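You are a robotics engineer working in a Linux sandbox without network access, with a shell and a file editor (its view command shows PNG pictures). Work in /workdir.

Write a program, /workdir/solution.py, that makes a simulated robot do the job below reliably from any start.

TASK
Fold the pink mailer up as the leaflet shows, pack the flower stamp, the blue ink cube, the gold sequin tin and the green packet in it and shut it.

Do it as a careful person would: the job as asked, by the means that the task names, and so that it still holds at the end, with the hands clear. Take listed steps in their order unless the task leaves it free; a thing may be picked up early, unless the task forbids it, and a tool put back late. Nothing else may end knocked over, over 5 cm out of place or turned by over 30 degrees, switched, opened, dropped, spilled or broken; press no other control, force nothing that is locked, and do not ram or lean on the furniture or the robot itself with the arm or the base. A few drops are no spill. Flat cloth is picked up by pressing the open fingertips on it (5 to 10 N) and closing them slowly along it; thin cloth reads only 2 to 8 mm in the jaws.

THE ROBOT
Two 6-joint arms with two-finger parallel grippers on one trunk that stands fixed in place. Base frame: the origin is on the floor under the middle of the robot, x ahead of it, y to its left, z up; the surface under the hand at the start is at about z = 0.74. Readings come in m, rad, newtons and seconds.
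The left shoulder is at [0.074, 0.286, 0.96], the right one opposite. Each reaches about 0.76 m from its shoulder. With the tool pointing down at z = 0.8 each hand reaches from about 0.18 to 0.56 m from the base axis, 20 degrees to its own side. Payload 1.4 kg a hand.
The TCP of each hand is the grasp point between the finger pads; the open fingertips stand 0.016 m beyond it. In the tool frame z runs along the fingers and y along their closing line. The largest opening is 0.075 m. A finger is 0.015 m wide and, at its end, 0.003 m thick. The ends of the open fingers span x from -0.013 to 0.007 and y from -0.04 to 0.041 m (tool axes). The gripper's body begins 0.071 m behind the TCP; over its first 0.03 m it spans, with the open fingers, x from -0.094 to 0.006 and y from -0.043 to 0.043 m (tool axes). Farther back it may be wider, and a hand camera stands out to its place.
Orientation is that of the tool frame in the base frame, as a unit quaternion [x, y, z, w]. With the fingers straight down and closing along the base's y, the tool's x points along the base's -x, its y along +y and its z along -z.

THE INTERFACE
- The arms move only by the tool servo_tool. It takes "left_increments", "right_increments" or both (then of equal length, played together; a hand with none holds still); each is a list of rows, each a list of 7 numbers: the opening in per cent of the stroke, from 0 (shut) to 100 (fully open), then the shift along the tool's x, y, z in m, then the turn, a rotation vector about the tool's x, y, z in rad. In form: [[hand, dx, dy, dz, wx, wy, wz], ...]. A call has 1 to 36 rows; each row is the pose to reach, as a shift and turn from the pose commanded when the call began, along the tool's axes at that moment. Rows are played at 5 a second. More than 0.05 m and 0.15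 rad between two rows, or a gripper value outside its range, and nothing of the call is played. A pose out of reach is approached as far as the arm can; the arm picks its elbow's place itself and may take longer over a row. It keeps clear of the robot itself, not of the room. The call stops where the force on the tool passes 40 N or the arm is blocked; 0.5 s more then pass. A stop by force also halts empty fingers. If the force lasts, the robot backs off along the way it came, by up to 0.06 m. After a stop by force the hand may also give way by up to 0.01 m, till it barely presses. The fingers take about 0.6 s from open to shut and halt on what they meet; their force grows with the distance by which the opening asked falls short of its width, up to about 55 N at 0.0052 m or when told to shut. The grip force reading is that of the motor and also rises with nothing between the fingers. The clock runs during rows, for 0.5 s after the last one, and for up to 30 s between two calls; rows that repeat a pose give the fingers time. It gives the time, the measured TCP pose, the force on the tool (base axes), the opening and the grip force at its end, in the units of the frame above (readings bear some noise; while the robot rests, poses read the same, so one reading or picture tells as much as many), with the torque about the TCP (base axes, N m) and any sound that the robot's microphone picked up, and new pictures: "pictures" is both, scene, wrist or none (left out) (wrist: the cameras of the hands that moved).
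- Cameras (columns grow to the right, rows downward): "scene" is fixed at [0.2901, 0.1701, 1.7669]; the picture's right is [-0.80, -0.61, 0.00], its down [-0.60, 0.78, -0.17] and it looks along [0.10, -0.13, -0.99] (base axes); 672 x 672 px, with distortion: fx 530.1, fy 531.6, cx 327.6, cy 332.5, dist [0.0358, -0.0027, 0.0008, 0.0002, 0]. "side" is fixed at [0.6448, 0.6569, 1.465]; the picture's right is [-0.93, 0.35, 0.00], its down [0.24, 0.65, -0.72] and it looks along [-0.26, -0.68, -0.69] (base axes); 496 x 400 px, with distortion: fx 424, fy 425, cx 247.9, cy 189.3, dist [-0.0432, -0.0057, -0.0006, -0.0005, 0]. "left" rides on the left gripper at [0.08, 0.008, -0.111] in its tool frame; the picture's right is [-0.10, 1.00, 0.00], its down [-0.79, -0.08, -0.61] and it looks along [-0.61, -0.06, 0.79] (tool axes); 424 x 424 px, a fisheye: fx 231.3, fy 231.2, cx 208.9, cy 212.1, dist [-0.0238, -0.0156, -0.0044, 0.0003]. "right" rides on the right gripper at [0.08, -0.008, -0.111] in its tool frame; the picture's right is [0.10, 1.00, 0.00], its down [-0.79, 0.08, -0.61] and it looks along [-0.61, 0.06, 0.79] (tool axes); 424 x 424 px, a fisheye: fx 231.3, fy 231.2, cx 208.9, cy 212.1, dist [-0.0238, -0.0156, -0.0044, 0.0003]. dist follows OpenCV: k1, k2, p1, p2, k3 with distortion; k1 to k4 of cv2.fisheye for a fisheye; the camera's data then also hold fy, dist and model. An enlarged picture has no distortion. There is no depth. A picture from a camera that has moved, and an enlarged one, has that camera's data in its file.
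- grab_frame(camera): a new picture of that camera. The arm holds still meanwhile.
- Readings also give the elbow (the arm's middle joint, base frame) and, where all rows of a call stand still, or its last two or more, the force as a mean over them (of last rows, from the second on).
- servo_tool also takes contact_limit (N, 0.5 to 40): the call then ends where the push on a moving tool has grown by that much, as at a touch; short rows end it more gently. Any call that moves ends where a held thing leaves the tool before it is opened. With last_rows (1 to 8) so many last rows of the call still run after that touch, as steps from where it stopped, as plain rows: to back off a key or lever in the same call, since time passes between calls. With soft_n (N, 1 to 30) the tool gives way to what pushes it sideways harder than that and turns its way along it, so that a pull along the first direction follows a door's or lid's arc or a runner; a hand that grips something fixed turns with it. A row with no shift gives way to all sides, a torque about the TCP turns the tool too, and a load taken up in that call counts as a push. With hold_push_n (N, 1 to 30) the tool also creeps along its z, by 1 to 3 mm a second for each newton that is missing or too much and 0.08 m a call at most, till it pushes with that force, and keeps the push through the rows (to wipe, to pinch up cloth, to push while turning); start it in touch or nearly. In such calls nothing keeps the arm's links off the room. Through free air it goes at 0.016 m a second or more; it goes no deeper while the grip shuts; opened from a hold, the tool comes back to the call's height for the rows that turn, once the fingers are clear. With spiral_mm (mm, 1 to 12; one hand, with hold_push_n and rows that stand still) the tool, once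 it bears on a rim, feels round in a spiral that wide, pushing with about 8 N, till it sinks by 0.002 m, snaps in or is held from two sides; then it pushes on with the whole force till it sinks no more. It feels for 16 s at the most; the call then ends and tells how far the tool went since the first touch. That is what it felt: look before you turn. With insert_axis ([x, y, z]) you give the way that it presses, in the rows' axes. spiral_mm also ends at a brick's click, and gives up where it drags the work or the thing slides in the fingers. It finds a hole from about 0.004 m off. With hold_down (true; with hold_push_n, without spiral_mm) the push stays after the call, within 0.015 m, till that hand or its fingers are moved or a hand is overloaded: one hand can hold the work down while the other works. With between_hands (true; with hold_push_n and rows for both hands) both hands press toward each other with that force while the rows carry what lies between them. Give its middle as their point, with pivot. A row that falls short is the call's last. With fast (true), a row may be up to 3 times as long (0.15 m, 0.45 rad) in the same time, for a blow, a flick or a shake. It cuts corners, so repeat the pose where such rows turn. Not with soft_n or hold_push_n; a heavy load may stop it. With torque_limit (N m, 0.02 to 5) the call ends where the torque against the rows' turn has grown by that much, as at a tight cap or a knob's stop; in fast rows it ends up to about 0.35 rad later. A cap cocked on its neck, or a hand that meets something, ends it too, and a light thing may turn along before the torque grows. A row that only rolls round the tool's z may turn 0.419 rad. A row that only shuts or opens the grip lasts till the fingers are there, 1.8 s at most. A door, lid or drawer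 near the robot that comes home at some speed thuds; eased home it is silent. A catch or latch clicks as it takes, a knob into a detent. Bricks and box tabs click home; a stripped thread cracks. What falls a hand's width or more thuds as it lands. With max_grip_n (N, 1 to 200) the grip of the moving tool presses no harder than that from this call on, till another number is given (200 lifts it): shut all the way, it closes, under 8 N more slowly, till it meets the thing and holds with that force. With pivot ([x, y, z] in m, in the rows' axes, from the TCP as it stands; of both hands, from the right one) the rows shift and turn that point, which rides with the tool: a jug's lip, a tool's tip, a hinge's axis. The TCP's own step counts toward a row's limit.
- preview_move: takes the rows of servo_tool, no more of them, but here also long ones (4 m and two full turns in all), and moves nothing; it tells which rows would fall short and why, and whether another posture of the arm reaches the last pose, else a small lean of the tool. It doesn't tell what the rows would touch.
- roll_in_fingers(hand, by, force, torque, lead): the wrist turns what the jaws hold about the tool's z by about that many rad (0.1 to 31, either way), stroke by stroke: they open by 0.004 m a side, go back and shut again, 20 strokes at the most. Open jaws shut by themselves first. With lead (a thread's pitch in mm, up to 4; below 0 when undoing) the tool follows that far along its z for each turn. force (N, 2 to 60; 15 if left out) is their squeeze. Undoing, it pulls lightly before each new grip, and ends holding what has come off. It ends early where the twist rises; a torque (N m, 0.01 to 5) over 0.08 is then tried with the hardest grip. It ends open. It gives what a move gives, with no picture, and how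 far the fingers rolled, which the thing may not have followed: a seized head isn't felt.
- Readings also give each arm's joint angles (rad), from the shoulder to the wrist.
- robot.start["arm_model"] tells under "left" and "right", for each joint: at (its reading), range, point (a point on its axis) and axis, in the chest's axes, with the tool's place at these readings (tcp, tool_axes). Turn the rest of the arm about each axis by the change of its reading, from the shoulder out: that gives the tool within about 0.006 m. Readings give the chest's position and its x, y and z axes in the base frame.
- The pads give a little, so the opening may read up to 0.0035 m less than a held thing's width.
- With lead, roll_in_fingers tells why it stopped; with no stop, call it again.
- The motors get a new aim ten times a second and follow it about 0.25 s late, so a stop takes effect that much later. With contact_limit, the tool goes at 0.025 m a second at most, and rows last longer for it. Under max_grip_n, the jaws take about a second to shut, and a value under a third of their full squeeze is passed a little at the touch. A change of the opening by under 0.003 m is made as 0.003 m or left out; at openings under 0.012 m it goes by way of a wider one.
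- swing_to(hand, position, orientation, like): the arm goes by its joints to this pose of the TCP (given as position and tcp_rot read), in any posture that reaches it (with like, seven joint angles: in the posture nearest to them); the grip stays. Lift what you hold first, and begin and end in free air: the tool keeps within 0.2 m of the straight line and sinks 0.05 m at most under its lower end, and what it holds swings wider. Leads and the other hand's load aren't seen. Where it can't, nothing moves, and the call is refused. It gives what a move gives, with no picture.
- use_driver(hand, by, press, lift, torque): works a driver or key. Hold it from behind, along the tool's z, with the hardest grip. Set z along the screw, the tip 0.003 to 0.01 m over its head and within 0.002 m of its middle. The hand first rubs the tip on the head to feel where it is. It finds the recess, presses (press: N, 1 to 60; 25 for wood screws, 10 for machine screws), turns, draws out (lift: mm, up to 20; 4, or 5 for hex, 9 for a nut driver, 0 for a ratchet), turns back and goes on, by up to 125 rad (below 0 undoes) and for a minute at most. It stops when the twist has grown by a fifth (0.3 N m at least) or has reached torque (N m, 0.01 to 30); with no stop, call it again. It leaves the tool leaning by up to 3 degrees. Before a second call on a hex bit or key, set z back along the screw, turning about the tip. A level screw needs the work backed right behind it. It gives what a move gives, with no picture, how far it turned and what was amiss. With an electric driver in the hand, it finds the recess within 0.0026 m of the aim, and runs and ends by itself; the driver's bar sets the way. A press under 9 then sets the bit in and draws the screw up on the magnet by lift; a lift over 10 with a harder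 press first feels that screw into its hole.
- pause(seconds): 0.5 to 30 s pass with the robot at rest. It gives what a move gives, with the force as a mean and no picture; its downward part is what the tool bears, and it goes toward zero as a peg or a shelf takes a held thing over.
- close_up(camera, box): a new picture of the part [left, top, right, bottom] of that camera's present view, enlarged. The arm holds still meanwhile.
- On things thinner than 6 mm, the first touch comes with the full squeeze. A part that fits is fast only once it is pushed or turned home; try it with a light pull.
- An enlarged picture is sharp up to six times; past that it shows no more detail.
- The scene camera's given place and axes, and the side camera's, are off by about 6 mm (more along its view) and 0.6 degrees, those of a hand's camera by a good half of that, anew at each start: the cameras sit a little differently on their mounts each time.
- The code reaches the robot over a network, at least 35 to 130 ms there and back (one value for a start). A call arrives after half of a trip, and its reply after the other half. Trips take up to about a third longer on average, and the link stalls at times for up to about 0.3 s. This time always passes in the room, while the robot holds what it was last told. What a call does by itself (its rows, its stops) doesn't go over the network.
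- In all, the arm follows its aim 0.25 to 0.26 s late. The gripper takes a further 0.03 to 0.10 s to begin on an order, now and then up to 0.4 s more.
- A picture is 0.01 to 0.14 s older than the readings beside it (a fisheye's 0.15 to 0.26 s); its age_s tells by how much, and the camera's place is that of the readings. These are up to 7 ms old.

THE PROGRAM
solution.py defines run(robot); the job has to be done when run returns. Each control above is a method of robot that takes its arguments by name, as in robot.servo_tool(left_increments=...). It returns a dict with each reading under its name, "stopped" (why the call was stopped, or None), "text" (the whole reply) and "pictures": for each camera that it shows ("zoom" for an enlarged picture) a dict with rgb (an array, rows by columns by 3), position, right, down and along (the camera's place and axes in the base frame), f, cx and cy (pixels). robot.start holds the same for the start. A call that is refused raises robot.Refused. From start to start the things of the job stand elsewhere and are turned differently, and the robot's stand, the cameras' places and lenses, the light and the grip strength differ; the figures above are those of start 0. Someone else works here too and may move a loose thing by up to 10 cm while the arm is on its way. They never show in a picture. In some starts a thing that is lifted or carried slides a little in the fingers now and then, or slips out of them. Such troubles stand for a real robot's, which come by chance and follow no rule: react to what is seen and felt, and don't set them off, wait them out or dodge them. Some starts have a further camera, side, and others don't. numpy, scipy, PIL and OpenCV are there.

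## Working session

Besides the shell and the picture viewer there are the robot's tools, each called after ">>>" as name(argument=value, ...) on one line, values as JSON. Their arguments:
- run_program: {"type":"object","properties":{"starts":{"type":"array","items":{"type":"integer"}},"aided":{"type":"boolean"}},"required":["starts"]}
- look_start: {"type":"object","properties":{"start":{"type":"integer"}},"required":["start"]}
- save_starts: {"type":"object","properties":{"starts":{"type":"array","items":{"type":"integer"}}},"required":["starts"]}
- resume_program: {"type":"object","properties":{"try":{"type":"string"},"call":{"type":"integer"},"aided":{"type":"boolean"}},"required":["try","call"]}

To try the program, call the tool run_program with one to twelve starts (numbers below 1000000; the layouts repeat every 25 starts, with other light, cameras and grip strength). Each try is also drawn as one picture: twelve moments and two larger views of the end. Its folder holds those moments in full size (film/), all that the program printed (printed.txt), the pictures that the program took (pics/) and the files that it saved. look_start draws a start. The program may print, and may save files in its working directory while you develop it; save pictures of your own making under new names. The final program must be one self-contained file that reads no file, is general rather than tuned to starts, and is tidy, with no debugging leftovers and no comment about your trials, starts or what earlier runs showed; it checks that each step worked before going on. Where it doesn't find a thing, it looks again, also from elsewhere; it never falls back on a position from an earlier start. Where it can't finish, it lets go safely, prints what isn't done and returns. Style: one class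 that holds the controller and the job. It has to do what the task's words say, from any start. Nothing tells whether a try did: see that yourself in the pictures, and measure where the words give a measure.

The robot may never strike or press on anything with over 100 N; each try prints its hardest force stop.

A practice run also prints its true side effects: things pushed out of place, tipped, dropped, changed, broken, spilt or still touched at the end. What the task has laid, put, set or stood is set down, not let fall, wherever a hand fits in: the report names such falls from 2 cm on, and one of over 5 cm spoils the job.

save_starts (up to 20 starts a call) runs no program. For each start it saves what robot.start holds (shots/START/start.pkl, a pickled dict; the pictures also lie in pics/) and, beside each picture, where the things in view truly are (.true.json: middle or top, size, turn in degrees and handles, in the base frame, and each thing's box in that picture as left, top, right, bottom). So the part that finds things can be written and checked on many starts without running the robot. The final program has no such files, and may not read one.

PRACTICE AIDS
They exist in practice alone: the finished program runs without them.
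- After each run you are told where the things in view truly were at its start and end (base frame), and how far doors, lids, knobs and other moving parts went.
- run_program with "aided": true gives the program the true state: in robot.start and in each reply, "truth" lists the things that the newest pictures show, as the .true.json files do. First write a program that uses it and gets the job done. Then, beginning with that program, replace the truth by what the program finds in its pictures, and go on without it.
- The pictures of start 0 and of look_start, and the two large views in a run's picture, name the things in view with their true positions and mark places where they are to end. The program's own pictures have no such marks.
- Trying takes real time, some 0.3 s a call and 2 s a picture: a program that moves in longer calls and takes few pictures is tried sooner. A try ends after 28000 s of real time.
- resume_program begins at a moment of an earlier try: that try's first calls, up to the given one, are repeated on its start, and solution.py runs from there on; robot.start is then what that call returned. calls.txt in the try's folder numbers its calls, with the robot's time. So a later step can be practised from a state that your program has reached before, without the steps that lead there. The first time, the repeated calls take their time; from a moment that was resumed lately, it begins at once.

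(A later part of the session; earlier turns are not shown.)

>>> run_program(starts=[8001,9001,9002,9004,9006,9009,9012,9013,9015,9017,9019,9023])

```text
start 8001: the program ran to its end; ended at 861 s after 538 calls; force stops 0; side effects: none; picture: runs/147_start8001/film.png
truly, at the start (base frame, m): pink mailer middle [0.326, 0.139, 0.741], turned -107.0 degrees; flower stamp middle [0.449, -0.343, 0.757], turned 68.0 degrees; pink mailer inside top [0.33, 0.138, 0.743], turned -107.0 degrees; blue ink cube middle [0.385, -0.309, 0.757], turned 54.0 degrees; gold sequin tin middle [0.32, -0.274, 0.757], turned 62.0 degrees; green packet middle [0.255, -0.239, 0.757], turned 66.0 degrees; pink mailer right outer wall middle [0.287, 0.015, 0.741], turned to 0.0 degrees (shut 90.0, open 0.0); pink mailer right wall top middle [0.277, -0.018, 0.741], turned to 0.0 degrees (shut 90.0, open 0.0); pink mailer right front ear middle [0.202, 0.049, 0.741], turned to -0.0 degrees (shut 90.0, open 0.0); pink mailer right inner wall middle [0.267, -0.051, 0.741], turned to 0.0 degrees (shut 90.0, open 0.0); pink mailer right back ear middle [0.377, -0.005, 0.741], turned to 0.0 degrees (shut 90.0, open 0.0); swap goods board middle [0.352, -0.291, 0.744], turned 62.0 degrees; pink mailer front wall middle [0.237, 0.167, 0.741], turned to 0.0 degrees (shut 90.0, open 0.0); pink mailer back wall middle [0.415, 0.111, 0.741], turned to -0.0 degrees (shut 90.0, open 0.0); pink mailer right lid wing middle [0.47, -0.021, 0.741], turned to 0.0 degrees (shut 90.0, open 0.0); pink mailer lid middle [0.502, 0.084, 0.741], turned to -0.0 degrees (shut 90.0, open 0.0)
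truly, at the end (base frame, m): pink mailer middle [0.42, 0.08, 0.741], turned -84.0 degrees; flower stamp middle [0.449, 0.117, 0.751], turned 98.0 degrees; pink mailer inside top [0.424, 0.081, 0.743], turned -84.0 degrees; green packet middle [0.4, 0.042, 0.751], turned 96.0 degrees; pink mailer right wall top middle [0.431, -0.014, 0.805], turned to 90.1 degrees (shut 90.0, open 0.0); pink mailer left wall top middle [0.409, 0.175, 0.804], turned to 90.9 degrees (shut 90.0, open 0.0); pink mailer right outer wall middle [0.431, -0.017, 0.773], turned to 89.6 degrees (shut 90.0, open 0.0); pink mailer right front ear middle [0.397, -0.018, 0.772], turned to 89.5 degrees (shut 90.0, open 0.0); pink mailer right lid wing middle [0.43, -0.006, 0.779], turned to 89.1 degrees (shut 90.0, open 0.0); pink mailer right inner wall middle [0.43, -0.01, 0.773], turned to 89.2 degrees (shut 90.0, open 0.0); pink mailer left outer wall middle [0.409, 0.178, 0.773], turned to 89.6 degrees (shut 90.0, open 0.0); pink mailer right back ear middle [0.464, -0.01, 0.771], turned to 89.5 degrees (shut 90.0, open 0.0); pink mailer left lid wing middle [0.411, 0.167, 0.779], turned to 89.0 degrees (shut 90.0, open 0.0); pink mailer left inner wall middle [0.409, 0.171, 0.773], turned to 88.4 degrees (shut 90.0, open 0.0); pink mailer left front ear middle [0.375, 0.171, 0.772], turned to 89.5 degrees (shut 90.0, open 0.0); pink mailer left back ear middle [0.442, 0.179, 0.771], turned to 89.6 degrees (shut 90.0, open 0.0)
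truly, parts that move: pink mailer right outer wall turns from 90 (shut) to 0 (open) degrees: 0 at the start, -13.3 to 90.4 on the way, 89.6 at the end; pink mailer right wall top turns from 90 (shut) to 0 (open) degrees: 0 at the start, -0.3 to 98.3 on the way, 90.1 at the end; pink mailer right front ear turns from 90 (shut) to 0 (open) degrees: -0 at the start, -62.8 to 154.4 on the way, 89.5 at the end; pink mailer right inner wall turns from 90 (shut) to 0 (open) degrees: 0 at the start, 0 to 102.8 on the way, 89.2 at the end; pink mailer right back ear turns from 90 (shut) to 0 (open) degrees: 0 at the start, -68.8 to 148.4 on the way, 89.5 at the end; pink mailer front wall turns from 90 (shut) to 0 (open) degrees: 0 at the start, 0 to 156.2 on the way, 89.7 at the end; pink mailer back wall turns from 90 (shut) to 0 (open) degrees: -0 at the start, -0.1 to 92.2 on the way, 89.3 at the end; pink mailer right lid wing turns from 90 (shut) to 0 (open) degrees: 0 at the start, 0 to 152.7 on the way, 89.1 at the end
The mailer is folded, packed and shut.

start 9001: the program ran to its end; ended at 865 s after 542 calls; force stops 0; side effects: none; picture: runs/147_start9001/film.png
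truly, at the start (base frame, m): pink mailer middle [0.326, 0.139, 0.741], turned -107.0 degrees; flower stamp middle [0.449, -0.343, 0.757], turned 68.0 degrees; pink mailer inside top [0.33, 0.138, 0.743], turned -107.0 degrees; blue ink cube middle [0.385, -0.309, 0.757], turned 54.0 degrees; gold sequin tin middle [0.32, -0.274, 0.757], turned 62.0 degrees; green packet middle [0.255, -0.239, 0.757], turned 66.0 degrees; pink mailer right outer wall middle [0.287, 0.015, 0.741], turned to 0.0 degrees (shut 90.0, open 0.0); pink mailer right wall top middle [0.277, -0.018, 0.741], turned to 0.0 degrees (shut 90.0, open 0.0); pink mailer right inner wall middle [0.267, -0.051, 0.741], turned to 0.0 degrees (shut 90.0, open 0.0); pink mailer right front ear middle [0.202, 0.049, 0.741], turned to -0.0 degrees (shut 90.0, open 0.0); pink mailer right back ear middle [0.377, -0.005, 0.741], turned to 0.0 degrees (shut 90.0, open 0.0); pink mailer front wall middle [0.237, 0.167, 0.741], turned to 0.0 degrees (shut 90.0, open 0.0); pink mailer back wall middle [0.415, 0.111, 0.741], turned to -0.0 degrees (shut 90.0, open 0.0); pink mailer right lid wing middle [0.47, -0.021, 0.741], turned to 0.0 degrees (shut 90.0, open 0.0); swap goods board middle [0.352, -0.291, 0.744], turned 62.0 degrees; pink mailer lid middle [0.502, 0.084, 0.741], turned to -0.0 degrees (shut 90.0, open 0.0)
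truly, at the end (base frame, m): pink mailer middle [0.433, 0.069, 0.741], turned -82.0 degrees; flower stamp middle [0.465, 0.107, 0.751], turned 98.0 degrees; pink mailer inside top [0.437, 0.069, 0.743], turned -82.0 degrees; blue ink cube middle [0.478, 0.04, 0.751], turned 98.0 degrees; gold sequin tin middle [0.406, 0.097, 0.751], turned 75.0 degrees; green packet middle [0.417, 0.029, 0.751], turned 8.0 degrees; pink mailer left wall top middle [0.42, 0.163, 0.804], turned to 90.5 degrees (shut 90.0, open 0.0); pink mailer left outer wall middle [0.419, 0.166, 0.773], turned to 89.6 degrees (shut 90.0, open 0.0); pink mailer left inner wall middle [0.42, 0.159, 0.773], turned to 88.9 degrees (shut 90.0, open 0.0); pink mailer left front ear middle [0.386, 0.158, 0.772], turned to 89.5 degrees (shut 90.0, open 0.0); pink mailer right wall top middle [0.446, -0.026, 0.805], turned to 88.8 degrees (shut 90.0, open 0.0); pink mailer left lid wing middle [0.422, 0.154, 0.779], turned to 92.4 degrees (shut 90.0, open 0.0); pink mailer left back ear middle [0.453, 0.168, 0.771], turned to 89.5 degrees (shut 90.0, open 0.0); pink mailer right outer wall middle [0.447, -0.029, 0.773], turned to 89.6 degrees (shut 90.0, open 0.0); pink mailer right lid wing middle [0.446, -0.018, 0.779], turned to 89.1 degrees (shut 90.0, open 0.0); pink mailer right inner wall middle [0.446, -0.022, 0.774], turned to 90.5 degrees (shut 90.0, open 0.0)
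truly, parts that move: pink mailer right outer wall turns from 90 (shut) to 0 (open) degrees: 0 at the start, -14.1 to 90.4 on the way, 89.6 at the end; pink mailer right wall top turns from 90 (shut) to 0 (open) degrees: 0 at the start, -0.4 to 98.2 on the way, 88.8 at the end; pink mailer right inner wall turns from 90 (shut) to 0 (open) degrees: 0 at the start, 0 to 105.1 on the way, 90.5 at the end; pink mailer right front ear turns from 90 (shut) to 0 (open) degrees: -0 at the start, -63.8 to 154.5 on the way, 89.5 at the end; pink mailer right back ear turns from 90 (shut) to 0 (open) degrees: 0 at the start, -69.5 to 144.9 on the way, 89.5 at the end; pink mailer front wall turns from 90 (shut) to 0 (open) degrees: 0 at the start, 0 to 156.5 on the way, 89.4 at the end; pink mailer back wall turns from 90 (shut) to 0 (open) degrees: -0 at the start, -0.1 to 92.2 on the way, 91.2 at the end; pink mailer right lid wing turns from 90 (shut) to 0 (open) degrees: 0 at the start, 0 to 146.8 on the way, 89.1 at the end
The mailer is folded, packed and shut.

start 9002: the program ran to its end; ended at 845 s after 565 calls; force stops 0; side effects: none; picture: runs/147_start9002/film.png
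truly, at the start (base frame, m): pink mailer middle [0.369, 0.15, 0.741], turned -109.0 degrees; flower stamp middle [0.366, -0.232, 0.757], turned -55.0 degrees; pink mailer inside top [0.373, 0.149, 0.743], turned -109.0 degrees; blue ink cube middle [0.43, -0.197, 0.757], turned -69.0 degrees; gold sequin tin middle [0.495, -0.161, 0.757], turned -61.0 degrees; green packet middle [0.559, -0.126, 0.757], turned -57.0 degrees; pink mailer front wall middle [0.281, 0.18, 0.741], turned to 0.0 degrees (shut 90.0, open 0.0); pink mailer right front ear middle [0.243, 0.064, 0.741], turned to -0.0 degrees (shut 90.0, open 0.0); pink mailer right outer wall middle [0.327, 0.027, 0.741], turned to 0.0 degrees (shut 90.0, open 0.0); pink mailer right wall top middle [0.316, -0.006, 0.741], turned to 0.0 degrees (shut 90.0, open 0.0); pink mailer back wall middle [0.457, 0.12, 0.741], turned to -0.0 degrees (shut 90.0, open 0.0); pink mailer right inner wall middle [0.305, -0.038, 0.741], turned to 0.0 degrees (shut 90.0, open 0.0); pink mailer right back ear middle [0.416, 0.005, 0.741], turned to 0.0 degrees (shut 90.0, open 0.0); pink mailer left front ear middle [0.321, 0.296, 0.741], turned to -0.0 degrees (shut 90.0, open 0.0); pink mailer left outer wall middle [0.41, 0.273, 0.741], turned to 0.0 degrees (shut 90.0, open 0.0); swap goods board middle [0.462, -0.179, 0.744], turned -61.0 degrees
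truly, at the end (base frame, m): pink mailer middle [0.427, 0.079, 0.741], turned -84.0 degrees; flower stamp middle [0.46, 0.116, 0.751], turned -84.0 degrees; pink mailer inside top [0.431, 0.079, 0.743], turned -84.0 degrees; gold sequin tin middle [0.402, 0.11, 0.751], turned -75.0 degrees; green packet middle [0.404, 0.044, 0.751], turned -83.0 degrees; pink mailer right wall top middle [0.437, -0.016, 0.805], turned to 88.5 degrees (shut 90.0, open 0.0); pink mailer left wall top middle [0.418, 0.173, 0.805], turned to 90.3 degrees (shut 90.0, open 0.0); swap goods board middle [0.463, -0.179, 0.744], turned -61.0 degrees; pink mailer right outer wall middle [0.437, -0.02, 0.773], turned to 89.6 degrees (shut 90.0, open 0.0); pink mailer right lid wing middle [0.437, -0.008, 0.779], turned to 89.1 degrees (shut 90.0, open 0.0); pink mailer right front ear middle [0.403, -0.02, 0.772], turned to 89.5 degrees (shut 90.0, open 0.0); pink mailer right inner wall middle [0.436, -0.012, 0.774], turned to 90.8 degrees (shut 90.0, open 0.0); pink mailer left outer wall middle [0.418, 0.177, 0.773], turned to 89.6 degrees (shut 90.0, open 0.0); pink mailer left lid wing middle [0.419, 0.166, 0.779], turned to 89.1 degrees (shut 90.0, open 0.0); pink mailer right back ear middle [0.47, -0.013, 0.771], turned to 89.5 degrees (shut 90.0, open 0.0); pink mailer left inner wall middle [0.418, 0.169, 0.773], turned to 89.0 degrees (shut 90.0, open 0.0)
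truly, parts that move: pink mailer front wall turns from 90 (shut) to 0 (open) degrees: 0 at the start, 0 to 157.9 on the way, 89.6 at the end; pink mailer right front ear turns from 90 (shut) to 0 (open) degrees: -0 at the start, -68.5 to 153.9 on the way, 89.5 at the end; pink mailer right outer wall turns from 90 (shut) to 0 (open) degrees: 0 at the start, -15.1 to 90.4 on the way, 89.6 at the end; pink mailer right wall top turns from 90 (shut) to 0 (open) degrees: 0 at the start, -0.2 to 98.2 on the way, 88.5 at the end; pink mailer back wall turns from 90 (shut) to 0 (open) degrees: -0 at the start, -0.1 to 92.2 on the way, 89.3 at the end; pink mailer right inner wall turns from 90 (shut) to 0 (open) degrees: 0 at the start, 0 to 112.5 on the way, 90.8 at the end; pink mailer right back ear turns from 90 (shut) to 0 (open) degrees: 0 at the start, -70 to 147.7 on the way, 89.5 at the end; pink mailer left front ear turns from 90 (shut) to 0 (open) degrees: -0 at the start, -68.5 to 156 on the way, 89.5 at the end
Trouble with packing the green packet: the right hand does not hold the good.
The mailer is folded, packed and shut.

start 9004: the program ran to its end; ended at 836 s after 544 calls; force stops 0; side effects: none; picture: runs/147_start9004/film.png
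truly, at the start (base frame, m): pink mailer middle [0.417, 0.217, 0.741], turned -103.0 degrees; flower stamp middle [0.313, -0.145, 0.757], turned -92.0 degrees; pink mailer inside top [0.421, 0.216, 0.743], turned -103.0 degrees; blue ink cube middle [0.385, -0.155, 0.757], turned -106.0 degrees; gold sequin tin middle [0.458, -0.165, 0.757], turned -98.0 degrees; green packet middle [0.531, -0.175, 0.757], turned -94.0 degrees; pink mailer front wall middle [0.327, 0.237, 0.741], turned to 0.0 degrees (shut 90.0, open 0.0); pink mailer right front ear middle [0.301, 0.118, 0.741], turned to -0.0 degrees (shut 90.0, open 0.0); pink mailer right outer wall middle [0.389, 0.09, 0.741], turned to 0.0 degrees (shut 90.0, open 0.0); swap goods board middle [0.422, -0.16, 0.744], turned -98.0 degrees; pink mailer right wall top middle [0.382, 0.056, 0.741], turned to 0.0 degrees (shut 90.0, open 0.0); pink mailer right inner wall middle [0.374, 0.023, 0.741], turned to 0.0 degrees (shut 90.0, open 0.0); pink mailer back wall middle [0.508, 0.197, 0.741], turned to -0.0 degrees (shut 90.0, open 0.0); pink mailer right back ear middle [0.48, 0.078, 0.741], turned to 0.0 degrees (shut 90.0, open 0.0); pink mailer left front ear middle [0.354, 0.357, 0.741], turned to -0.0 degrees (shut 90.0, open 0.0); pink mailer left outer wall middle [0.446, 0.344, 0.741], turned to 0.0 degrees (shut 90.0, open 0.0)
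truly, at the end (base frame, m): pink mailer middle [0.424, 0.06, 0.741], turned -83.0 degrees; flower stamp middle [0.452, 0.098, 0.751], turned -172.0 degrees; pink mailer inside top [0.428, 0.061, 0.743], turned -83.0 degrees; blue ink cube middle [0.467, 0.03, 0.751], turned -83.0 degrees; gold sequin tin middle [0.397, 0.09, 0.751], turned -101.0 degrees; green packet middle [0.409, 0.021, 0.751], turned -81.0 degrees; pink mailer right wall top middle [0.437, -0.034, 0.805], turned to 88.7 degrees (shut 90.0, open 0.0); pink mailer left wall top middle [0.412, 0.155, 0.805], turned to 90.2 degrees (shut 90.0, open 0.0); swap goods board middle [0.421, -0.16, 0.744], turned -98.0 degrees; pink mailer left outer wall middle [0.412, 0.158, 0.773], turned to 89.6 degrees (shut 90.0, open 0.0); pink mailer right outer wall middle [0.437, -0.037, 0.773], turned to 89.6 degrees (shut 90.0, open 0.0); pink mailer right front ear middle [0.403, -0.038, 0.772], turned to 89.5 degrees (shut 90.0, open 0.0); pink mailer left lid wing middle [0.414, 0.147, 0.779], turned to 89.7 degrees (shut 90.0, open 0.0); pink mailer right lid wing middle [0.436, -0.026, 0.779], turned to 89.4 degrees (shut 90.0, open 0.0); pink mailer left inner wall middle [0.413, 0.151, 0.773], turned to 89.2 degrees (shut 90.0, open 0.0); pink mailer right inner wall middle [0.436, -0.03, 0.774], turned to 90.6 degrees (shut 90.0, open 0.0)
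truly, parts that move: pink mailer front wall turns from 90 (shut) to 0 (open) degrees: 0 at the start, 0 to 154.7 on the way, 89.5 at the end; pink mailer right front ear turns from 90 (shut) to 0 (open) degrees: -0 at the start, -57.8 to 153.4 on the way, 89.5 at the end; pink mailer right outer wall turns from 90 (shut) to 0 (open) degrees: 0 at the start, -15.9 to 90.4 on the way, 89.6 at the end; pink mailer right wall top turns from 90 (shut) to 0 (open) degrees: 0 at the start, -0.2 to 98.1 on the way, 88.7 at the end; pink mailer right inner wall turns from 90 (shut) to 0 (open) degrees: 0 at the start, 0 to 106.8 on the way, 90.6 at the end; pink mailer back wall turns from 90 (shut) to 0 (open) degrees: -0 at the start, -0.1 to 92.2 on the way, 90.4 at the end; pink mailer right back ear turns from 90 (shut) to 0 (open) degrees: 0 at the start, -53.6 to 146.2 on the way, 89.6 at the end; pink mailer left front ear turns from 90 (shut) to 0 (open) degrees: -0 at the start, -57.8 to 159.4 on the way, 89.5 at the end
The mailer is folded, packed and shut.

start 9006: the program ran to its end; ended at 963 s after 606 calls; force stops 0; side effects: none; picture: runs/147_start9006/film.png
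truly, at the start (base frame, m): pink mailer middle [0.415, 0.061, 0.741], turned -68.0 degrees; flower stamp middle [0.378, -0.246, 0.757], turned -126.0 degrees; pink mailer inside top [0.418, 0.062, 0.743], turned -68.0 degrees; blue ink cube middle [0.433, -0.294, 0.757], turned -140.0 degrees; gold sequin tin middle [0.488, -0.343, 0.757], turned -132.0 degrees; green packet middle [0.543, -0.392, 0.757], turned -128.0 degrees; pink mailer front wall middle [0.329, 0.026, 0.741], turned to 0.0 degrees (shut 90.0, open 0.0); pink mailer left front ear middle [0.284, 0.14, 0.741], turned to -0.0 degrees (shut 90.0, open 0.0); pink mailer right front ear middle [0.375, -0.087, 0.741], turned to -0.0 degrees (shut 90.0, open 0.0); pink mailer left outer wall middle [0.366, 0.181, 0.741], turned to 0.0 degrees (shut 90.0, open 0.0); pink mailer right outer wall middle [0.463, -0.06, 0.741], turned to 0.0 degrees (shut 90.0, open 0.0); pink mailer left wall top middle [0.353, 0.214, 0.741], turned to 0.0 degrees (shut 90.0, open 0.0); pink mailer right wall top middle [0.476, -0.092, 0.741], turned to 0.0 degrees (shut 90.0, open 0.0); pink mailer back wall middle [0.501, 0.096, 0.741], turned to -0.0 degrees (shut 90.0, open 0.0); pink mailer left inner wall middle [0.34, 0.245, 0.741], turned to 0.0 degrees (shut 90.0, open 0.0); pink mailer right inner wall middle [0.489, -0.124, 0.741], turned to 0.0 degrees (shut 90.0, open 0.0)
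truly, at the end (base frame, m): pink mailer middle [0.413, 0.075, 0.741], turned -83.0 degrees; flower stamp middle [0.444, 0.117, 0.751], turned -84.0 degrees; pink mailer inside top [0.417, 0.075, 0.743], turned -83.0 degrees; blue ink cube middle [0.457, 0.046, 0.751], turned -174.0 degrees; gold sequin tin middle [0.388, 0.104, 0.751], turned -107.0 degrees; green packet middle [0.398, 0.038, 0.751], turned -83.0 degrees; pink mailer left wall top middle [0.402, 0.17, 0.804], turned to 90.9 degrees (shut 90.0, open 0.0); pink mailer left outer wall middle [0.402, 0.173, 0.773], turned to 89.6 degrees (shut 90.0, open 0.0); pink mailer right wall top middle [0.424, -0.02, 0.805], turned to 87.6 degrees (shut 90.0, open 0.0); pink mailer left front ear middle [0.368, 0.166, 0.772], turned to 89.5 degrees (shut 90.0, open 0.0); pink mailer left lid wing middle [0.404, 0.161, 0.779], turned to 90.2 degrees (shut 90.0, open 0.0); pink mailer left inner wall middle [0.402, 0.166, 0.773], turned to 88.5 degrees (shut 90.0, open 0.0); pink mailer left back ear middle [0.435, 0.173, 0.771], turned to 89.6 degrees (shut 90.0, open 0.0); pink mailer right outer wall middle [0.424, -0.023, 0.773], turned to 89.6 degrees (shut 90.0, open 0.0); pink mailer right front ear middle [0.39, -0.023, 0.772], turned to 89.5 degrees (shut 90.0, open 0.0); pink mailer right lid wing middle [0.424, -0.012, 0.779], turned to 89.3 degrees (shut 90.0, open 0.0)
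truly, parts that move: pink mailer front wall turns from 90 (shut) to 0 (open) degrees: 0 at the start, -0.2 to 155.6 on the way, 89.5 at the end; pink mailer left front ear turns from 90 (shut) to 0 (open) degrees: -0 at the start, -60.7 to 154.7 on the way, 89.5 at the end; pink mailer right front ear turns from 90 (shut) to 0 (open) degrees: -0 at the start, -60.7 to 153.8 on the way, 89.5 at the end; pink mailer left outer wall turns from 90 (shut) to 0 (open) degrees: 0 at the start, 0 to 90.4 on the way, 89.6 at the end; pink mailer right outer wall turns from 90 (shut) to 0 (open) degrees: 0 at the start, -12.6 to 90.4 on the way, 89.6 at the end; pink mailer left wall top turns from 90 (shut) to 0 (open) degrees: 0 at the start, 0 to 98.4 on the way, 90.9 at the end; pink mailer right wall top turns from 90 (shut) to 0 (open) degrees: 0 at the start, -0.3 to 99.3 on the way, 87.6 at the end; pink mailer back wall turns from 90 (shut) to 0 (open) degrees: -0 at the start, -0.1 to 92.2 on the way, 89.3 at the end
Trouble with packing the flower stamp: the right hand does not hold the good.
The mailer is folded, packed and shut.

start 9009: the program ran to its end; ended at 818 s after 529 calls; force stops 0; side effects: none; picture: runs/147_start9009/film.png
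truly, at the start (base frame, m): pink mailer middle [0.374, 0.173, 0.741], turned -92.0 degrees; flower stamp middle [0.409, -0.306, 0.757], turned -50.0 degrees; pink mailer inside top [0.378, 0.173, 0.743], turned -92.0 degrees; blue ink cube middle [0.469, -0.265, 0.757], turned -64.0 degrees; gold sequin tin middle [0.53, -0.224, 0.757], turned -56.0 degrees; green packet middle [0.591, -0.183, 0.757], turned -52.0 degrees; pink mailer right front ear middle [0.279, 0.054, 0.741], turned to -0.0 degrees (shut 90.0, open 0.0); pink mailer right outer wall middle [0.37, 0.043, 0.741], turned to 0.0 degrees (shut 90.0, open 0.0); pink mailer front wall middle [0.282, 0.176, 0.741], turned to 0.0 degrees (shut 90.0, open 0.0); pink mailer right wall top middle [0.369, 0.008, 0.741], turned to 0.0 degrees (shut 90.0, open 0.0); pink mailer right inner wall middle [0.368, -0.026, 0.741], turned to 0.0 degrees (shut 90.0, open 0.0); pink mailer right back ear middle [0.462, 0.048, 0.741], turned to 0.0 degrees (shut 90.0, open 0.0); swap goods board middle [0.5, -0.244, 0.744], turned -56.0 degrees; pink mailer back wall middle [0.468, 0.17, 0.741], turned to -0.0 degrees (shut 90.0, open 0.0); pink mailer left front ear middle [0.287, 0.298, 0.741], turned to -0.0 degrees (shut 90.0, open 0.0); pink mailer left outer wall middle [0.379, 0.303, 0.741], turned to 0.0 degrees (shut 90.0, open 0.0)
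truly, at the end (base frame, m): pink mailer middle [0.415, 0.078, 0.741], turned -84.0 degrees; flower stamp middle [0.448, 0.115, 0.751], turned -84.0 degrees; pink mailer inside top [0.419, 0.078, 0.743], turned -84.0 degrees; blue ink cube middle [0.459, 0.047, 0.751], turned -83.0 degrees; gold sequin tin middle [0.389, 0.108, 0.751], turned -61.0 degrees; green packet middle [0.398, 0.041, 0.751], turned -84.0 degrees; pink mailer left wall top middle [0.406, 0.172, 0.804], turned to 90.5 degrees (shut 90.0, open 0.0); pink mailer right wall top middle [0.424, -0.017, 0.805], turned to 88.2 degrees (shut 90.0, open 0.0); pink mailer left outer wall middle [0.405, 0.176, 0.773], turned to 89.6 degrees (shut 90.0, open 0.0); pink mailer left front ear middle [0.372, 0.169, 0.772], turned to 89.5 degrees (shut 90.0, open 0.0); pink mailer left lid wing middle [0.407, 0.165, 0.779], turned to 89.3 degrees (shut 90.0, open 0.0); pink mailer left inner wall middle [0.406, 0.169, 0.773], turned to 88.9 degrees (shut 90.0, open 0.0); pink mailer left back ear middle [0.439, 0.176, 0.771], turned to 89.6 degrees (shut 90.0, open 0.0); pink mailer right outer wall middle [0.424, -0.02, 0.773], turned to 89.6 degrees (shut 90.0, open 0.0); pink mailer right lid wing middle [0.424, -0.009, 0.779], turned to 89.5 degrees (shut 90.0, open 0.0); pink mailer right inner wall middle [0.424, -0.013, 0.774], turned to 91.1 degrees (shut 90.0, open 0.0)
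truly, parts that move: pink mailer right front ear turns from 90 (shut) to 0 (open) degrees: -0 at the start, -64.6 to 153.5 on the way, 89.5 at the end; pink mailer right outer wall turns from 90 (shut) to 0 (open) degrees: 0 at the start, -14.5 to 90.4 on the way, 89.6 at the end; pink mailer front wall turns from 90 (shut) to 0 (open) degrees: 0 at the start, 0 to 156.8 on the way, 89.5 at the end; pink mailer right wall top turns from 90 (shut) to 0 (open) degrees: 0 at the start, -0.3 to 98.3 on the way, 88.2 at the end; pink mailer right inner wall turns from 90 (shut) to 0 (open) degrees: 0 at the start, 0 to 110.3 on the way, 91.1 at the end; pink mailer right back ear turns from 90 (shut) to 0 (open) degrees: 0 at the start, -72 to 147.4 on the way, 89.5 at the end; pink mailer back wall turns from 90 (shut) to 0 (open) degrees: -0 at the start, -0.1 to 92.2 on the way, 89.3 at the end; pink mailer left front ear turns from 90 (shut) to 0 (open) degrees: -0 at the start, -64.6 to 156.9 on the way, 89.5 at the end
The mailer is folded, packed and shut.

start 9012: the program ran to its end; ended at 894 s after 562 calls; force stops 0; side effects: none; picture: runs/147_start9012/film.png
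truly, at the start (base frame, m): pink mailer middle [0.445, 0.045, 0.741], turned -89.0 degrees; flower stamp middle [0.395, -0.292, 0.757], turned -95.0 degrees; pink mailer inside top [0.449, 0.045, 0.743], turned -89.0 degrees; blue ink cube middle [0.467, -0.305, 0.757], turned -109.0 degrees; gold sequin tin middle [0.54, -0.319, 0.757], turned -101.0 degrees; green packet middle [0.611, -0.332, 0.757], turned -97.0 degrees; pink mailer front wall middle [0.353, 0.043, 0.741], turned to 0.0 degrees (shut 90.0, open 0.0); pink mailer right front ear middle [0.357, -0.08, 0.741], turned to -0.0 degrees (shut 90.0, open 0.0); pink mailer left front ear middle [0.351, 0.165, 0.741], turned to -0.0 degrees (shut 90.0, open 0.0); pink mailer right inner wall middle [0.45, -0.154, 0.741], turned to 0.0 degrees (shut 90.0, open 0.0); pink mailer right wall top middle [0.449, -0.12, 0.741], turned to 0.0 degrees (shut 90.0, open 0.0); swap goods board middle [0.503, -0.312, 0.744], turned -101.0 degrees; pink mailer right outer wall middle [0.449, -0.085, 0.741], turned to 0.0 degrees (shut 90.0, open 0.0); pink mailer left outer wall middle [0.442, 0.175, 0.741], turned to 0.0 degrees (shut 90.0, open 0.0); pink mailer left wall top middle [0.441, 0.21, 0.741], turned to 0.0 degrees (shut 90.0, open 0.0); pink mailer back wall middle [0.539, 0.047, 0.741], turned to -0.0 degrees (shut 90.0, open 0.0)
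truly, at the end (base frame, m): pink mailer middle [0.427, 0.072, 0.741], turned -84.0 degrees; flower stamp middle [0.459, 0.109, 0.751], turned -83.0 degrees; pink mailer inside top [0.431, 0.072, 0.743], turned -84.0 degrees; blue ink cube middle [0.471, 0.042, 0.751], turned -84.0 degrees; gold sequin tin middle [0.401, 0.102, 0.751], turned -94.0 degrees; green packet middle [0.409, 0.034, 0.751], turned -86.0 degrees; pink mailer left wall top middle [0.417, 0.166, 0.804], turned to 90.7 degrees (shut 90.0, open 0.0); pink mailer right wall top middle [0.437, -0.023, 0.805], turned to 86.6 degrees (shut 90.0, open 0.0); pink mailer left outer wall middle [0.416, 0.17, 0.773], turned to 89.6 degrees (shut 90.0, open 0.0); pink mailer left lid wing middle [0.418, 0.158, 0.779], turned to 89.6 degrees (shut 90.0, open 0.0); pink mailer left front ear middle [0.383, 0.163, 0.772], turned to 89.5 degrees (shut 90.0, open 0.0); pink mailer left inner wall middle [0.417, 0.162, 0.773], turned to 88.7 degrees (shut 90.0, open 0.0); pink mailer left back ear middle [0.45, 0.17, 0.771], turned to 89.6 degrees (shut 90.0, open 0.0); pink mailer right outer wall middle [0.437, -0.026, 0.773], turned to 89.6 degrees (shut 90.0, open 0.0); pink mailer right front ear middle [0.403, -0.027, 0.772], turned to 89.5 degrees (shut 90.0, open 0.0); pink mailer right lid wing middle [0.437, -0.015, 0.779], turned to 89.6 degrees (shut 90.0, open 0.0)
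truly, parts that move: pink mailer front wall turns from 90 (shut) to 0 (open) degrees: 0 at the start, 0 to 155.3 on the way, 89.7 at the end; pink mailer right front ear turns from 90 (shut) to 0 (open) degrees: -0 at the start, -60 to 155.2 on the way, 89.5 at the end; pink mailer left front ear turns from 90 (shut) to 0 (open) degrees: -0 at the start, -60 to 157.3 on the way, 89.5 at the end; pink mailer right inner wall turns from 90 (shut) to 0 (open) degrees: 0 at the start, 0 to 110.9 on the way, 92.7 at the end; pink mailer right wall top turns from 90 (shut) to 0 (open) degrees: 0 at the start, -0.3 to 98.3 on the way, 86.6 at the end; pink mailer right outer wall turns from 90 (shut) to 0 (open) degrees: 0 at the start, -12.1 to 90.4 on the way, 89.6 at the end; pink mailer left outer wall turns from 90 (shut) to 0 (open) degrees: 0 at the start, -0.1 to 90.4 on the way, 89.6 at the end; pink mailer left wall top turns from 90 (shut) to 0 (open) degrees: 0 at the start, 0 to 98.3 on the way, 90.7 at the end
The mailer is folded, packed and shut.

start 9013: the program ran to its end; ended at 909 s after 563 calls; force stops 0; side effects: none; picture: runs/147_start9013/film.png
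truly, at the start (base frame, m): pink mailer middle [0.276, 0.149, 0.741], turned -53.0 degrees; flower stamp middle [0.475, -0.234, 0.757], turned 94.0 degrees; pink mailer inside top [0.279, 0.151, 0.743], turned -53.0 degrees; blue ink cube middle [0.402, -0.231, 0.757], turned 80.0 degrees; gold sequin tin middle [0.328, -0.229, 0.757], turned 88.0 degrees; green packet middle [0.255, -0.226, 0.757], turned 92.0 degrees; pink mailer right outer wall middle [0.354, 0.045, 0.741], turned to 0.0 degrees (shut 90.0, open 0.0); pink mailer right wall top middle [0.375, 0.017, 0.741], turned to 0.0 degrees (shut 90.0, open 0.0); pink mailer right back ear middle [0.423, 0.106, 0.741], turned to 0.0 degrees (shut 90.0, open 0.0); pink mailer back wall middle [0.351, 0.204, 0.741], turned to -0.0 degrees (shut 90.0, open 0.0); pink mailer right front ear middle [0.276, -0.004, 0.741], turned to -0.0 degrees (shut 90.0, open 0.0); pink mailer front wall middle [0.202, 0.093, 0.741], turned to 0.0 degrees (shut 90.0, open 0.0); pink mailer right inner wall middle [0.395, -0.011, 0.741], turned to 0.0 degrees (shut 90.0, open 0.0); pink mailer right lid wing middle [0.491, 0.171, 0.741], turned to 0.0 degrees (shut 90.0, open 0.0); pink mailer lid middle [0.424, 0.259, 0.741], turned to -0.0 degrees (shut 90.0, open 0.0); pink mailer left outer wall middle [0.198, 0.253, 0.741], turned to 0.0 degrees (shut 90.0, open 0.0)
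truly, at the end (base frame, m): pink mailer middle [0.424, 0.069, 0.741], turned -83.0 degrees; pink mailer inside top [0.428, 0.069, 0.743], turned -83.0 degrees; gold sequin tin middle [0.402, 0.097, 0.751], turned 80.0 degrees; green packet middle [0.411, 0.031, 0.751], turned 97.0 degrees; pink mailer left wall top middle [0.412, 0.163, 0.804], turned to 90.8 degrees (shut 90.0, open 0.0); pink mailer right wall top middle [0.436, -0.026, 0.805], turned to 89.8 degrees (shut 90.0, open 0.0); pink mailer left outer wall middle [0.411, 0.166, 0.773], turned to 89.6 degrees (shut 90.0, open 0.0); pink mailer right outer wall middle [0.436, -0.029, 0.773], turned to 89.6 degrees (shut 90.0, open 0.0); pink mailer right front ear middle [0.402, -0.03, 0.772], turned to 89.5 degrees (shut 90.0, open 0.0); pink mailer left inner wall middle [0.412, 0.159, 0.773], turned to 88.5 degrees (shut 90.0, open 0.0); pink mailer right lid wing middle [0.435, -0.018, 0.779], turned to 89.1 degrees (shut 90.0, open 0.0); pink mailer left lid wing middle [0.414, 0.154, 0.779], turned to 92.7 degrees (shut 90.0, open 0.0); pink mailer right inner wall middle [0.435, -0.022, 0.774], turned to 89.5 degrees (shut 90.0, open 0.0); pink mailer left back ear middle [0.445, 0.167, 0.771], turned to 89.6 degrees (shut 90.0, open 0.0); pink mailer right back ear middle [0.469, -0.022, 0.771], turned to 89.5 degrees (shut 90.0, open 0.0); swap goods board middle [0.365, -0.23, 0.744], turned 88.0 degrees
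truly, parts that move: pink mailer right outer wall turns from 90 (shut) to 0 (open) degrees: 0 at the start, -15 to 90.4 on the way, 89.6 at the end; pink mailer right wall top turns from 90 (shut) to 0 (open) degrees: 0 at the start, -0.3 to 99.2 on the way, 89.8 at the end; pink mailer right back ear turns from 90 (shut) to 0 (open) degrees: 0 at the start, -70.1 to 146.9 on the way, 89.5 at the end; pink mailer back wall turns from 90 (shut) to 0 (open) degrees: -0 at the start, -0.1 to 92.2 on the way, 91.2 at the end; pink mailer right front ear turns from 90 (shut) to 0 (open) degrees: -0 at the start, -63.5 to 153.4 on the way, 89.5 at the end; pink mailer front wall turns from 90 (shut) to 0 (open) degrees: 0 at the start, 0 to 156.4 on the way, 89.7 at the end; pink mailer right inner wall turns from 90 (shut) to 0 (open) degrees: 0 at the start, 0 to 107.8 on the way, 89.5 at the end; pink mailer right lid wing turns from 90 (shut) to 0 (open) degrees: 0 at the start, -5.2 to 152.7 on the way, 89.1 at the end
Trouble with the left wing: the left wing is not in.
The mailer is folded, packed and shut.

start 9015: the program ran to its end; ended at 835 s after 544 calls; force stops 0; side effects: none; picture: runs/147_start9015/film.png
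truly, at the start (base frame, m): pink mailer middle [0.353, 0.152, 0.741], turned -74.0 degrees; flower stamp middle [0.652, -0.231, 0.757], turned 107.0 degrees; pink mailer inside top [0.357, 0.153, 0.743], turned -74.0 degrees; blue ink cube middle [0.581, -0.245, 0.757], turned 93.0 degrees; gold sequin tin middle [0.508, -0.259, 0.757], turned 101.0 degrees; green packet middle [0.436, -0.273, 0.757], turned 105.0 degrees; pink mailer right front ear middle [0.298, 0.01, 0.741], turned to -0.0 degrees (shut 90.0, open 0.0); pink mailer front wall middle [0.264, 0.127, 0.741], turned to 0.0 degrees (shut 90.0, open 0.0); pink mailer right outer wall middle [0.388, 0.027, 0.741], turned to 0.0 degrees (shut 90.0, open 0.0); pink mailer right wall top middle [0.398, -0.007, 0.741], turned to 0.0 degrees (shut 90.0, open 0.0); pink mailer right inner wall middle [0.407, -0.04, 0.741], turned to 0.0 degrees (shut 90.0, open 0.0); pink mailer left front ear middle [0.232, 0.245, 0.741], turned to -0.0 degrees (shut 90.0, open 0.0); pink mailer right back ear middle [0.475, 0.059, 0.741], turned to 0.0 degrees (shut 90.0, open 0.0); pink mailer back wall middle [0.443, 0.177, 0.741], turned to -0.0 degrees (shut 90.0, open 0.0); swap goods board middle [0.544, -0.252, 0.744], turned 101.0 degrees; pink mailer left outer wall middle [0.318, 0.277, 0.741], turned to 0.0 degrees (shut 90.0, open 0.0)
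truly, at the end (base frame, m): pink mailer middle [0.427, 0.077, 0.741], turned -85.0 degrees; flower stamp middle [0.462, 0.115, 0.751], turned 96.0 degrees; pink mailer inside top [0.431, 0.077, 0.743], turned -85.0 degrees; blue ink cube middle [0.469, 0.045, 0.751], turned 93.0 degrees; gold sequin tin middle [0.4, 0.109, 0.751], turned 97.0 degrees; pink mailer left wall top middle [0.419, 0.171, 0.805], turned to 90.4 degrees (shut 90.0, open 0.0); pink mailer left outer wall middle [0.418, 0.175, 0.773], turned to 89.6 degrees (shut 90.0, open 0.0); pink mailer right wall top middle [0.436, -0.018, 0.805], turned to 88.3 degrees (shut 90.0, open 0.0); pink mailer left front ear middle [0.385, 0.168, 0.772], turned to 89.5 degrees (shut 90.0, open 0.0); pink mailer left lid wing middle [0.42, 0.163, 0.779], turned to 89.8 degrees (shut 90.0, open 0.0); pink mailer left inner wall middle [0.419, 0.168, 0.773], turned to 89.0 degrees (shut 90.0, open 0.0); pink mailer left back ear middle [0.452, 0.174, 0.771], turned to 89.6 degrees (shut 90.0, open 0.0); pink mailer right outer wall middle [0.436, -0.022, 0.773], turned to 89.6 degrees (shut 90.0, open 0.0); pink mailer right front ear middle [0.402, -0.021, 0.772], turned to 89.5 degrees (shut 90.0, open 0.0); pink mailer right lid wing middle [0.436, -0.01, 0.779], turned to 89.1 degrees (shut 90.0, open 0.0); pink mailer right inner wall middle [0.435, -0.014, 0.774], turned to 91.0 degrees (shut 90.0, open 0.0)
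truly, parts that move: pink mailer right front ear turns from 90 (shut) to 0 (open) degrees: -0 at the start, -60.9 to 155.7 on the way, 89.5 at the end; pink mailer front wall turns from 90 (shut) to 0 (open) degrees: 0 at the start, 0 to 155.6 on the way, 89.7 at the end; pink mailer right outer wall turns from 90 (shut) to 0 (open) degrees: 0 at the start, -13.2 to 90.4 on the way, 89.6 at the end; pink mailer right wall top turns from 90 (shut) to 0 (open) degrees: 0 at the start, -0.3 to 98.6 on the way, 88.3 at the end; pink mailer right inner wall turns from 90 (shut) to 0 (open) degrees: 0 at the start, 0 to 109.4 on the way, 91 at the end; pink mailer left front ear turns from 90 (shut) to 0 (open) degrees: -0 at the start, -60.9 to 154.3 on the way, 89.5 at the end; pink mailer right back ear turns from 90 (shut) to 0 (open) degrees: 0 at the start, -70.8 to 147.2 on the way, 89.5 at the end; pink mailer back wall turns from 90 (shut) to 0 (open) degrees: -0 at the start, -0.1 to 92.2 on the way, 89.3 at the end
The mailer is folded, packed and shut.

start 9017: the program ran to its end; ended at 953 s after 613 calls; force stops 0; side effects: none; picture: runs/147_start9017/film.png
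truly, at the start (base frame, m): pink mailer middle [0.418, 0.045, 0.741], turned -100.0 degrees; flower stamp middle [0.643, -0.295, 0.757], turned 91.0 degrees; pink mailer inside top [0.422, 0.044, 0.743], turned -100.0 degrees; blue ink cube middle [0.571, -0.289, 0.757], turned 77.0 degrees; gold sequin tin middle [0.497, -0.283, 0.757], turned 85.0 degrees; green packet middle [0.424, -0.277, 0.757], turned 89.0 degrees; pink mailer front wall middle [0.326, 0.061, 0.741], turned to 0.0 degrees (shut 90.0, open 0.0); pink mailer right front ear middle [0.306, -0.059, 0.741], turned to -0.0 degrees (shut 90.0, open 0.0); pink mailer right inner wall middle [0.383, -0.151, 0.741], turned to 0.0 degrees (shut 90.0, open 0.0); pink mailer right wall top middle [0.389, -0.117, 0.741], turned to 0.0 degrees (shut 90.0, open 0.0); pink mailer left front ear middle [0.349, 0.182, 0.741], turned to -0.0 degrees (shut 90.0, open 0.0); pink mailer right outer wall middle [0.395, -0.083, 0.741], turned to 0.0 degrees (shut 90.0, open 0.0); pink mailer left outer wall middle [0.44, 0.173, 0.741], turned to 0.0 degrees (shut 90.0, open 0.0); swap goods board middle [0.534, -0.286, 0.744], turned 85.0 degrees; pink mailer back wall middle [0.509, 0.029, 0.741], turned to -0.0 degrees (shut 90.0, open 0.0); pink mailer left wall top middle [0.447, 0.207, 0.741], turned to 0.0 degrees (shut 90.0, open 0.0)
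truly, at the end (base frame, m): pink mailer middle [0.414, 0.076, 0.741], turned -83.0 degrees; flower stamp middle [0.447, 0.113, 0.751], turned 97.0 degrees; pink mailer inside top [0.418, 0.076, 0.743], turned -83.0 degrees; blue ink cube middle [0.456, 0.047, 0.751], turned 98.0 degrees; gold sequin tin middle [0.385, 0.105, 0.751], turned 92.0 degrees; green packet middle [0.396, 0.039, 0.751], turned 97.0 degrees; pink mailer right wall top middle [0.426, -0.019, 0.805], turned to 89.9 degrees (shut 90.0, open 0.0); pink mailer left wall top middle [0.403, 0.17, 0.804], turned to 90.8 degrees (shut 90.0, open 0.0); pink mailer right outer wall middle [0.426, -0.022, 0.773], turned to 89.6 degrees (shut 90.0, open 0.0); pink mailer right front ear middle [0.392, -0.023, 0.772], turned to 89.5 degrees (shut 90.0, open 0.0); pink mailer left outer wall middle [0.402, 0.173, 0.773], turned to 89.6 degrees (shut 90.0, open 0.0); pink mailer right lid wing middle [0.426, -0.011, 0.779], turned to 89.7 degrees (shut 90.0, open 0.0); pink mailer right inner wall middle [0.425, -0.015, 0.774], turned to 89.5 degrees (shut 90.0, open 0.0); pink mailer left inner wall middle [0.403, 0.166, 0.773], turned to 88.6 degrees (shut 90.0, open 0.0); pink mailer left lid wing middle [0.405, 0.161, 0.779], turned to 91.7 degrees (shut 90.0, open 0.0); pink mailer left front ear middle [0.369, 0.166, 0.772], turned to 89.5 degrees (shut 90.0, open 0.0)
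truly, parts that move: pink mailer front wall turns from 90 (shut) to 0 (open) degrees: 0 at the start, -0.1 to 156.7 on the way, 89.7 at the end; pink mailer right front ear turns from 90 (shut) to 0 (open) degrees: -0 at the start, -64.4 to 154.5 on the way, 89.5 at the end; pink mailer right inner wall turns from 90 (shut) to 0 (open) degrees: 0 at the start, 0 to 107.1 on the way, 89.5 at the end; pink mailer right wall top turns from 90 (shut) to 0 (open) degrees: 0 at the start, -0.3 to 99.2 on the way, 89.9 at the end; pink mailer left front ear turns from 90 (shut) to 0 (open) degrees: -0 at the start, -64.4 to 157.8 on the way, 89.5 at the end; pink mailer right outer wall turns from 90 (shut) to 0 (open) degrees: 0 at the start, -12.3 to 90.4 on the way, 89.6 at the end; pink mailer left outer wall turns from 90 (shut) to 0 (open) degrees: 0 at the start, 0 to 90.4 on the way, 89.6 at the end; pink mailer back wall turns from 90 (shut) to 0 (open) degrees: -0 at the start, -0.1 to 92.2 on the way, 89.3 at the end
Trouble with packing the green packet: the right hand does not hold the good.
The mailer is folded, packed and shut.

start 9019: the program ran to its end; ended at 938 s after 619 calls; force stops 0; side effects: none; picture: runs/147_start9019/film.png
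truly, at the start (base frame, m): pink mailer middle [0.386, 0.206, 0.741], turned -69.0 degrees; flower stamp middle [0.436, -0.151, 0.757], turned -137.0 degrees; pink mailer inside top [0.389, 0.208, 0.743], turned -69.0 degrees; blue ink cube middle [0.48, -0.209, 0.757], turned -151.0 degrees; gold sequin tin middle [0.525, -0.268, 0.757], turned -143.0 degrees; green packet middle [0.569, -0.326, 0.757], turned -139.0 degrees; pink mailer right front ear middle [0.343, 0.059, 0.741], turned to -0.0 degrees (shut 90.0, open 0.0); pink mailer front wall middle [0.299, 0.174, 0.741], turned to 0.0 degrees (shut 90.0, open 0.0); pink mailer right outer wall middle [0.432, 0.085, 0.741], turned to 0.0 degrees (shut 90.0, open 0.0); pink mailer right wall top middle [0.444, 0.052, 0.741], turned to 0.0 degrees (shut 90.0, open 0.0); pink mailer right inner wall middle [0.456, 0.02, 0.741], turned to 0.0 degrees (shut 90.0, open 0.0); swap goods board middle [0.502, -0.238, 0.744], turned -143.0 degrees; pink mailer right back ear middle [0.515, 0.124, 0.741], turned to 0.0 degrees (shut 90.0, open 0.0); pink mailer left front ear middle [0.257, 0.288, 0.741], turned to -0.0 degrees (shut 90.0, open 0.0); pink mailer back wall middle [0.473, 0.239, 0.741], turned to -0.0 degrees (shut 90.0, open 0.0); pink mailer left outer wall middle [0.34, 0.328, 0.741], turned to 0.0 degrees (shut 90.0, open 0.0)
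truly, at the end (base frame, m): pink mailer middle [0.425, 0.069, 0.741], turned -83.0 degrees; flower stamp middle [0.451, 0.109, 0.751], turned -173.0 degrees; pink mailer inside top [0.429, 0.07, 0.743], turned -83.0 degrees; blue ink cube middle [0.47, 0.041, 0.751], turned -174.0 degrees; gold sequin tin middle [0.398, 0.1, 0.751], turned -126.0 degrees; green packet middle [0.41, 0.032, 0.751], turned -173.0 degrees; pink mailer right wall top middle [0.436, -0.025, 0.805], turned to 90.2 degrees (shut 90.0, open 0.0); pink mailer left wall top middle [0.413, 0.164, 0.804], turned to 90.6 degrees (shut 90.0, open 0.0); pink mailer right outer wall middle [0.437, -0.029, 0.773], turned to 89.6 degrees (shut 90.0, open 0.0); pink mailer left outer wall middle [0.413, 0.167, 0.773], turned to 89.6 degrees (shut 90.0, open 0.0); pink mailer right inner wall middle [0.436, -0.022, 0.773], turned to 89.1 degrees (shut 90.0, open 0.0); pink mailer right lid wing middle [0.436, -0.016, 0.779], turned to 92.7 degrees (shut 90.0, open 0.0); pink mailer left lid wing middle [0.415, 0.155, 0.779], turned to 90.4 degrees (shut 90.0, open 0.0); pink mailer left inner wall middle [0.414, 0.16, 0.773], turned to 88.7 degrees (shut 90.0, open 0.0); pink mailer left front ear middle [0.379, 0.159, 0.772], turned to 89.5 degrees (shut 90.0, open 0.0); pink mailer left back ear middle [0.447, 0.168, 0.771], turned to 89.6 degrees (shut 90.0, open 0.0)
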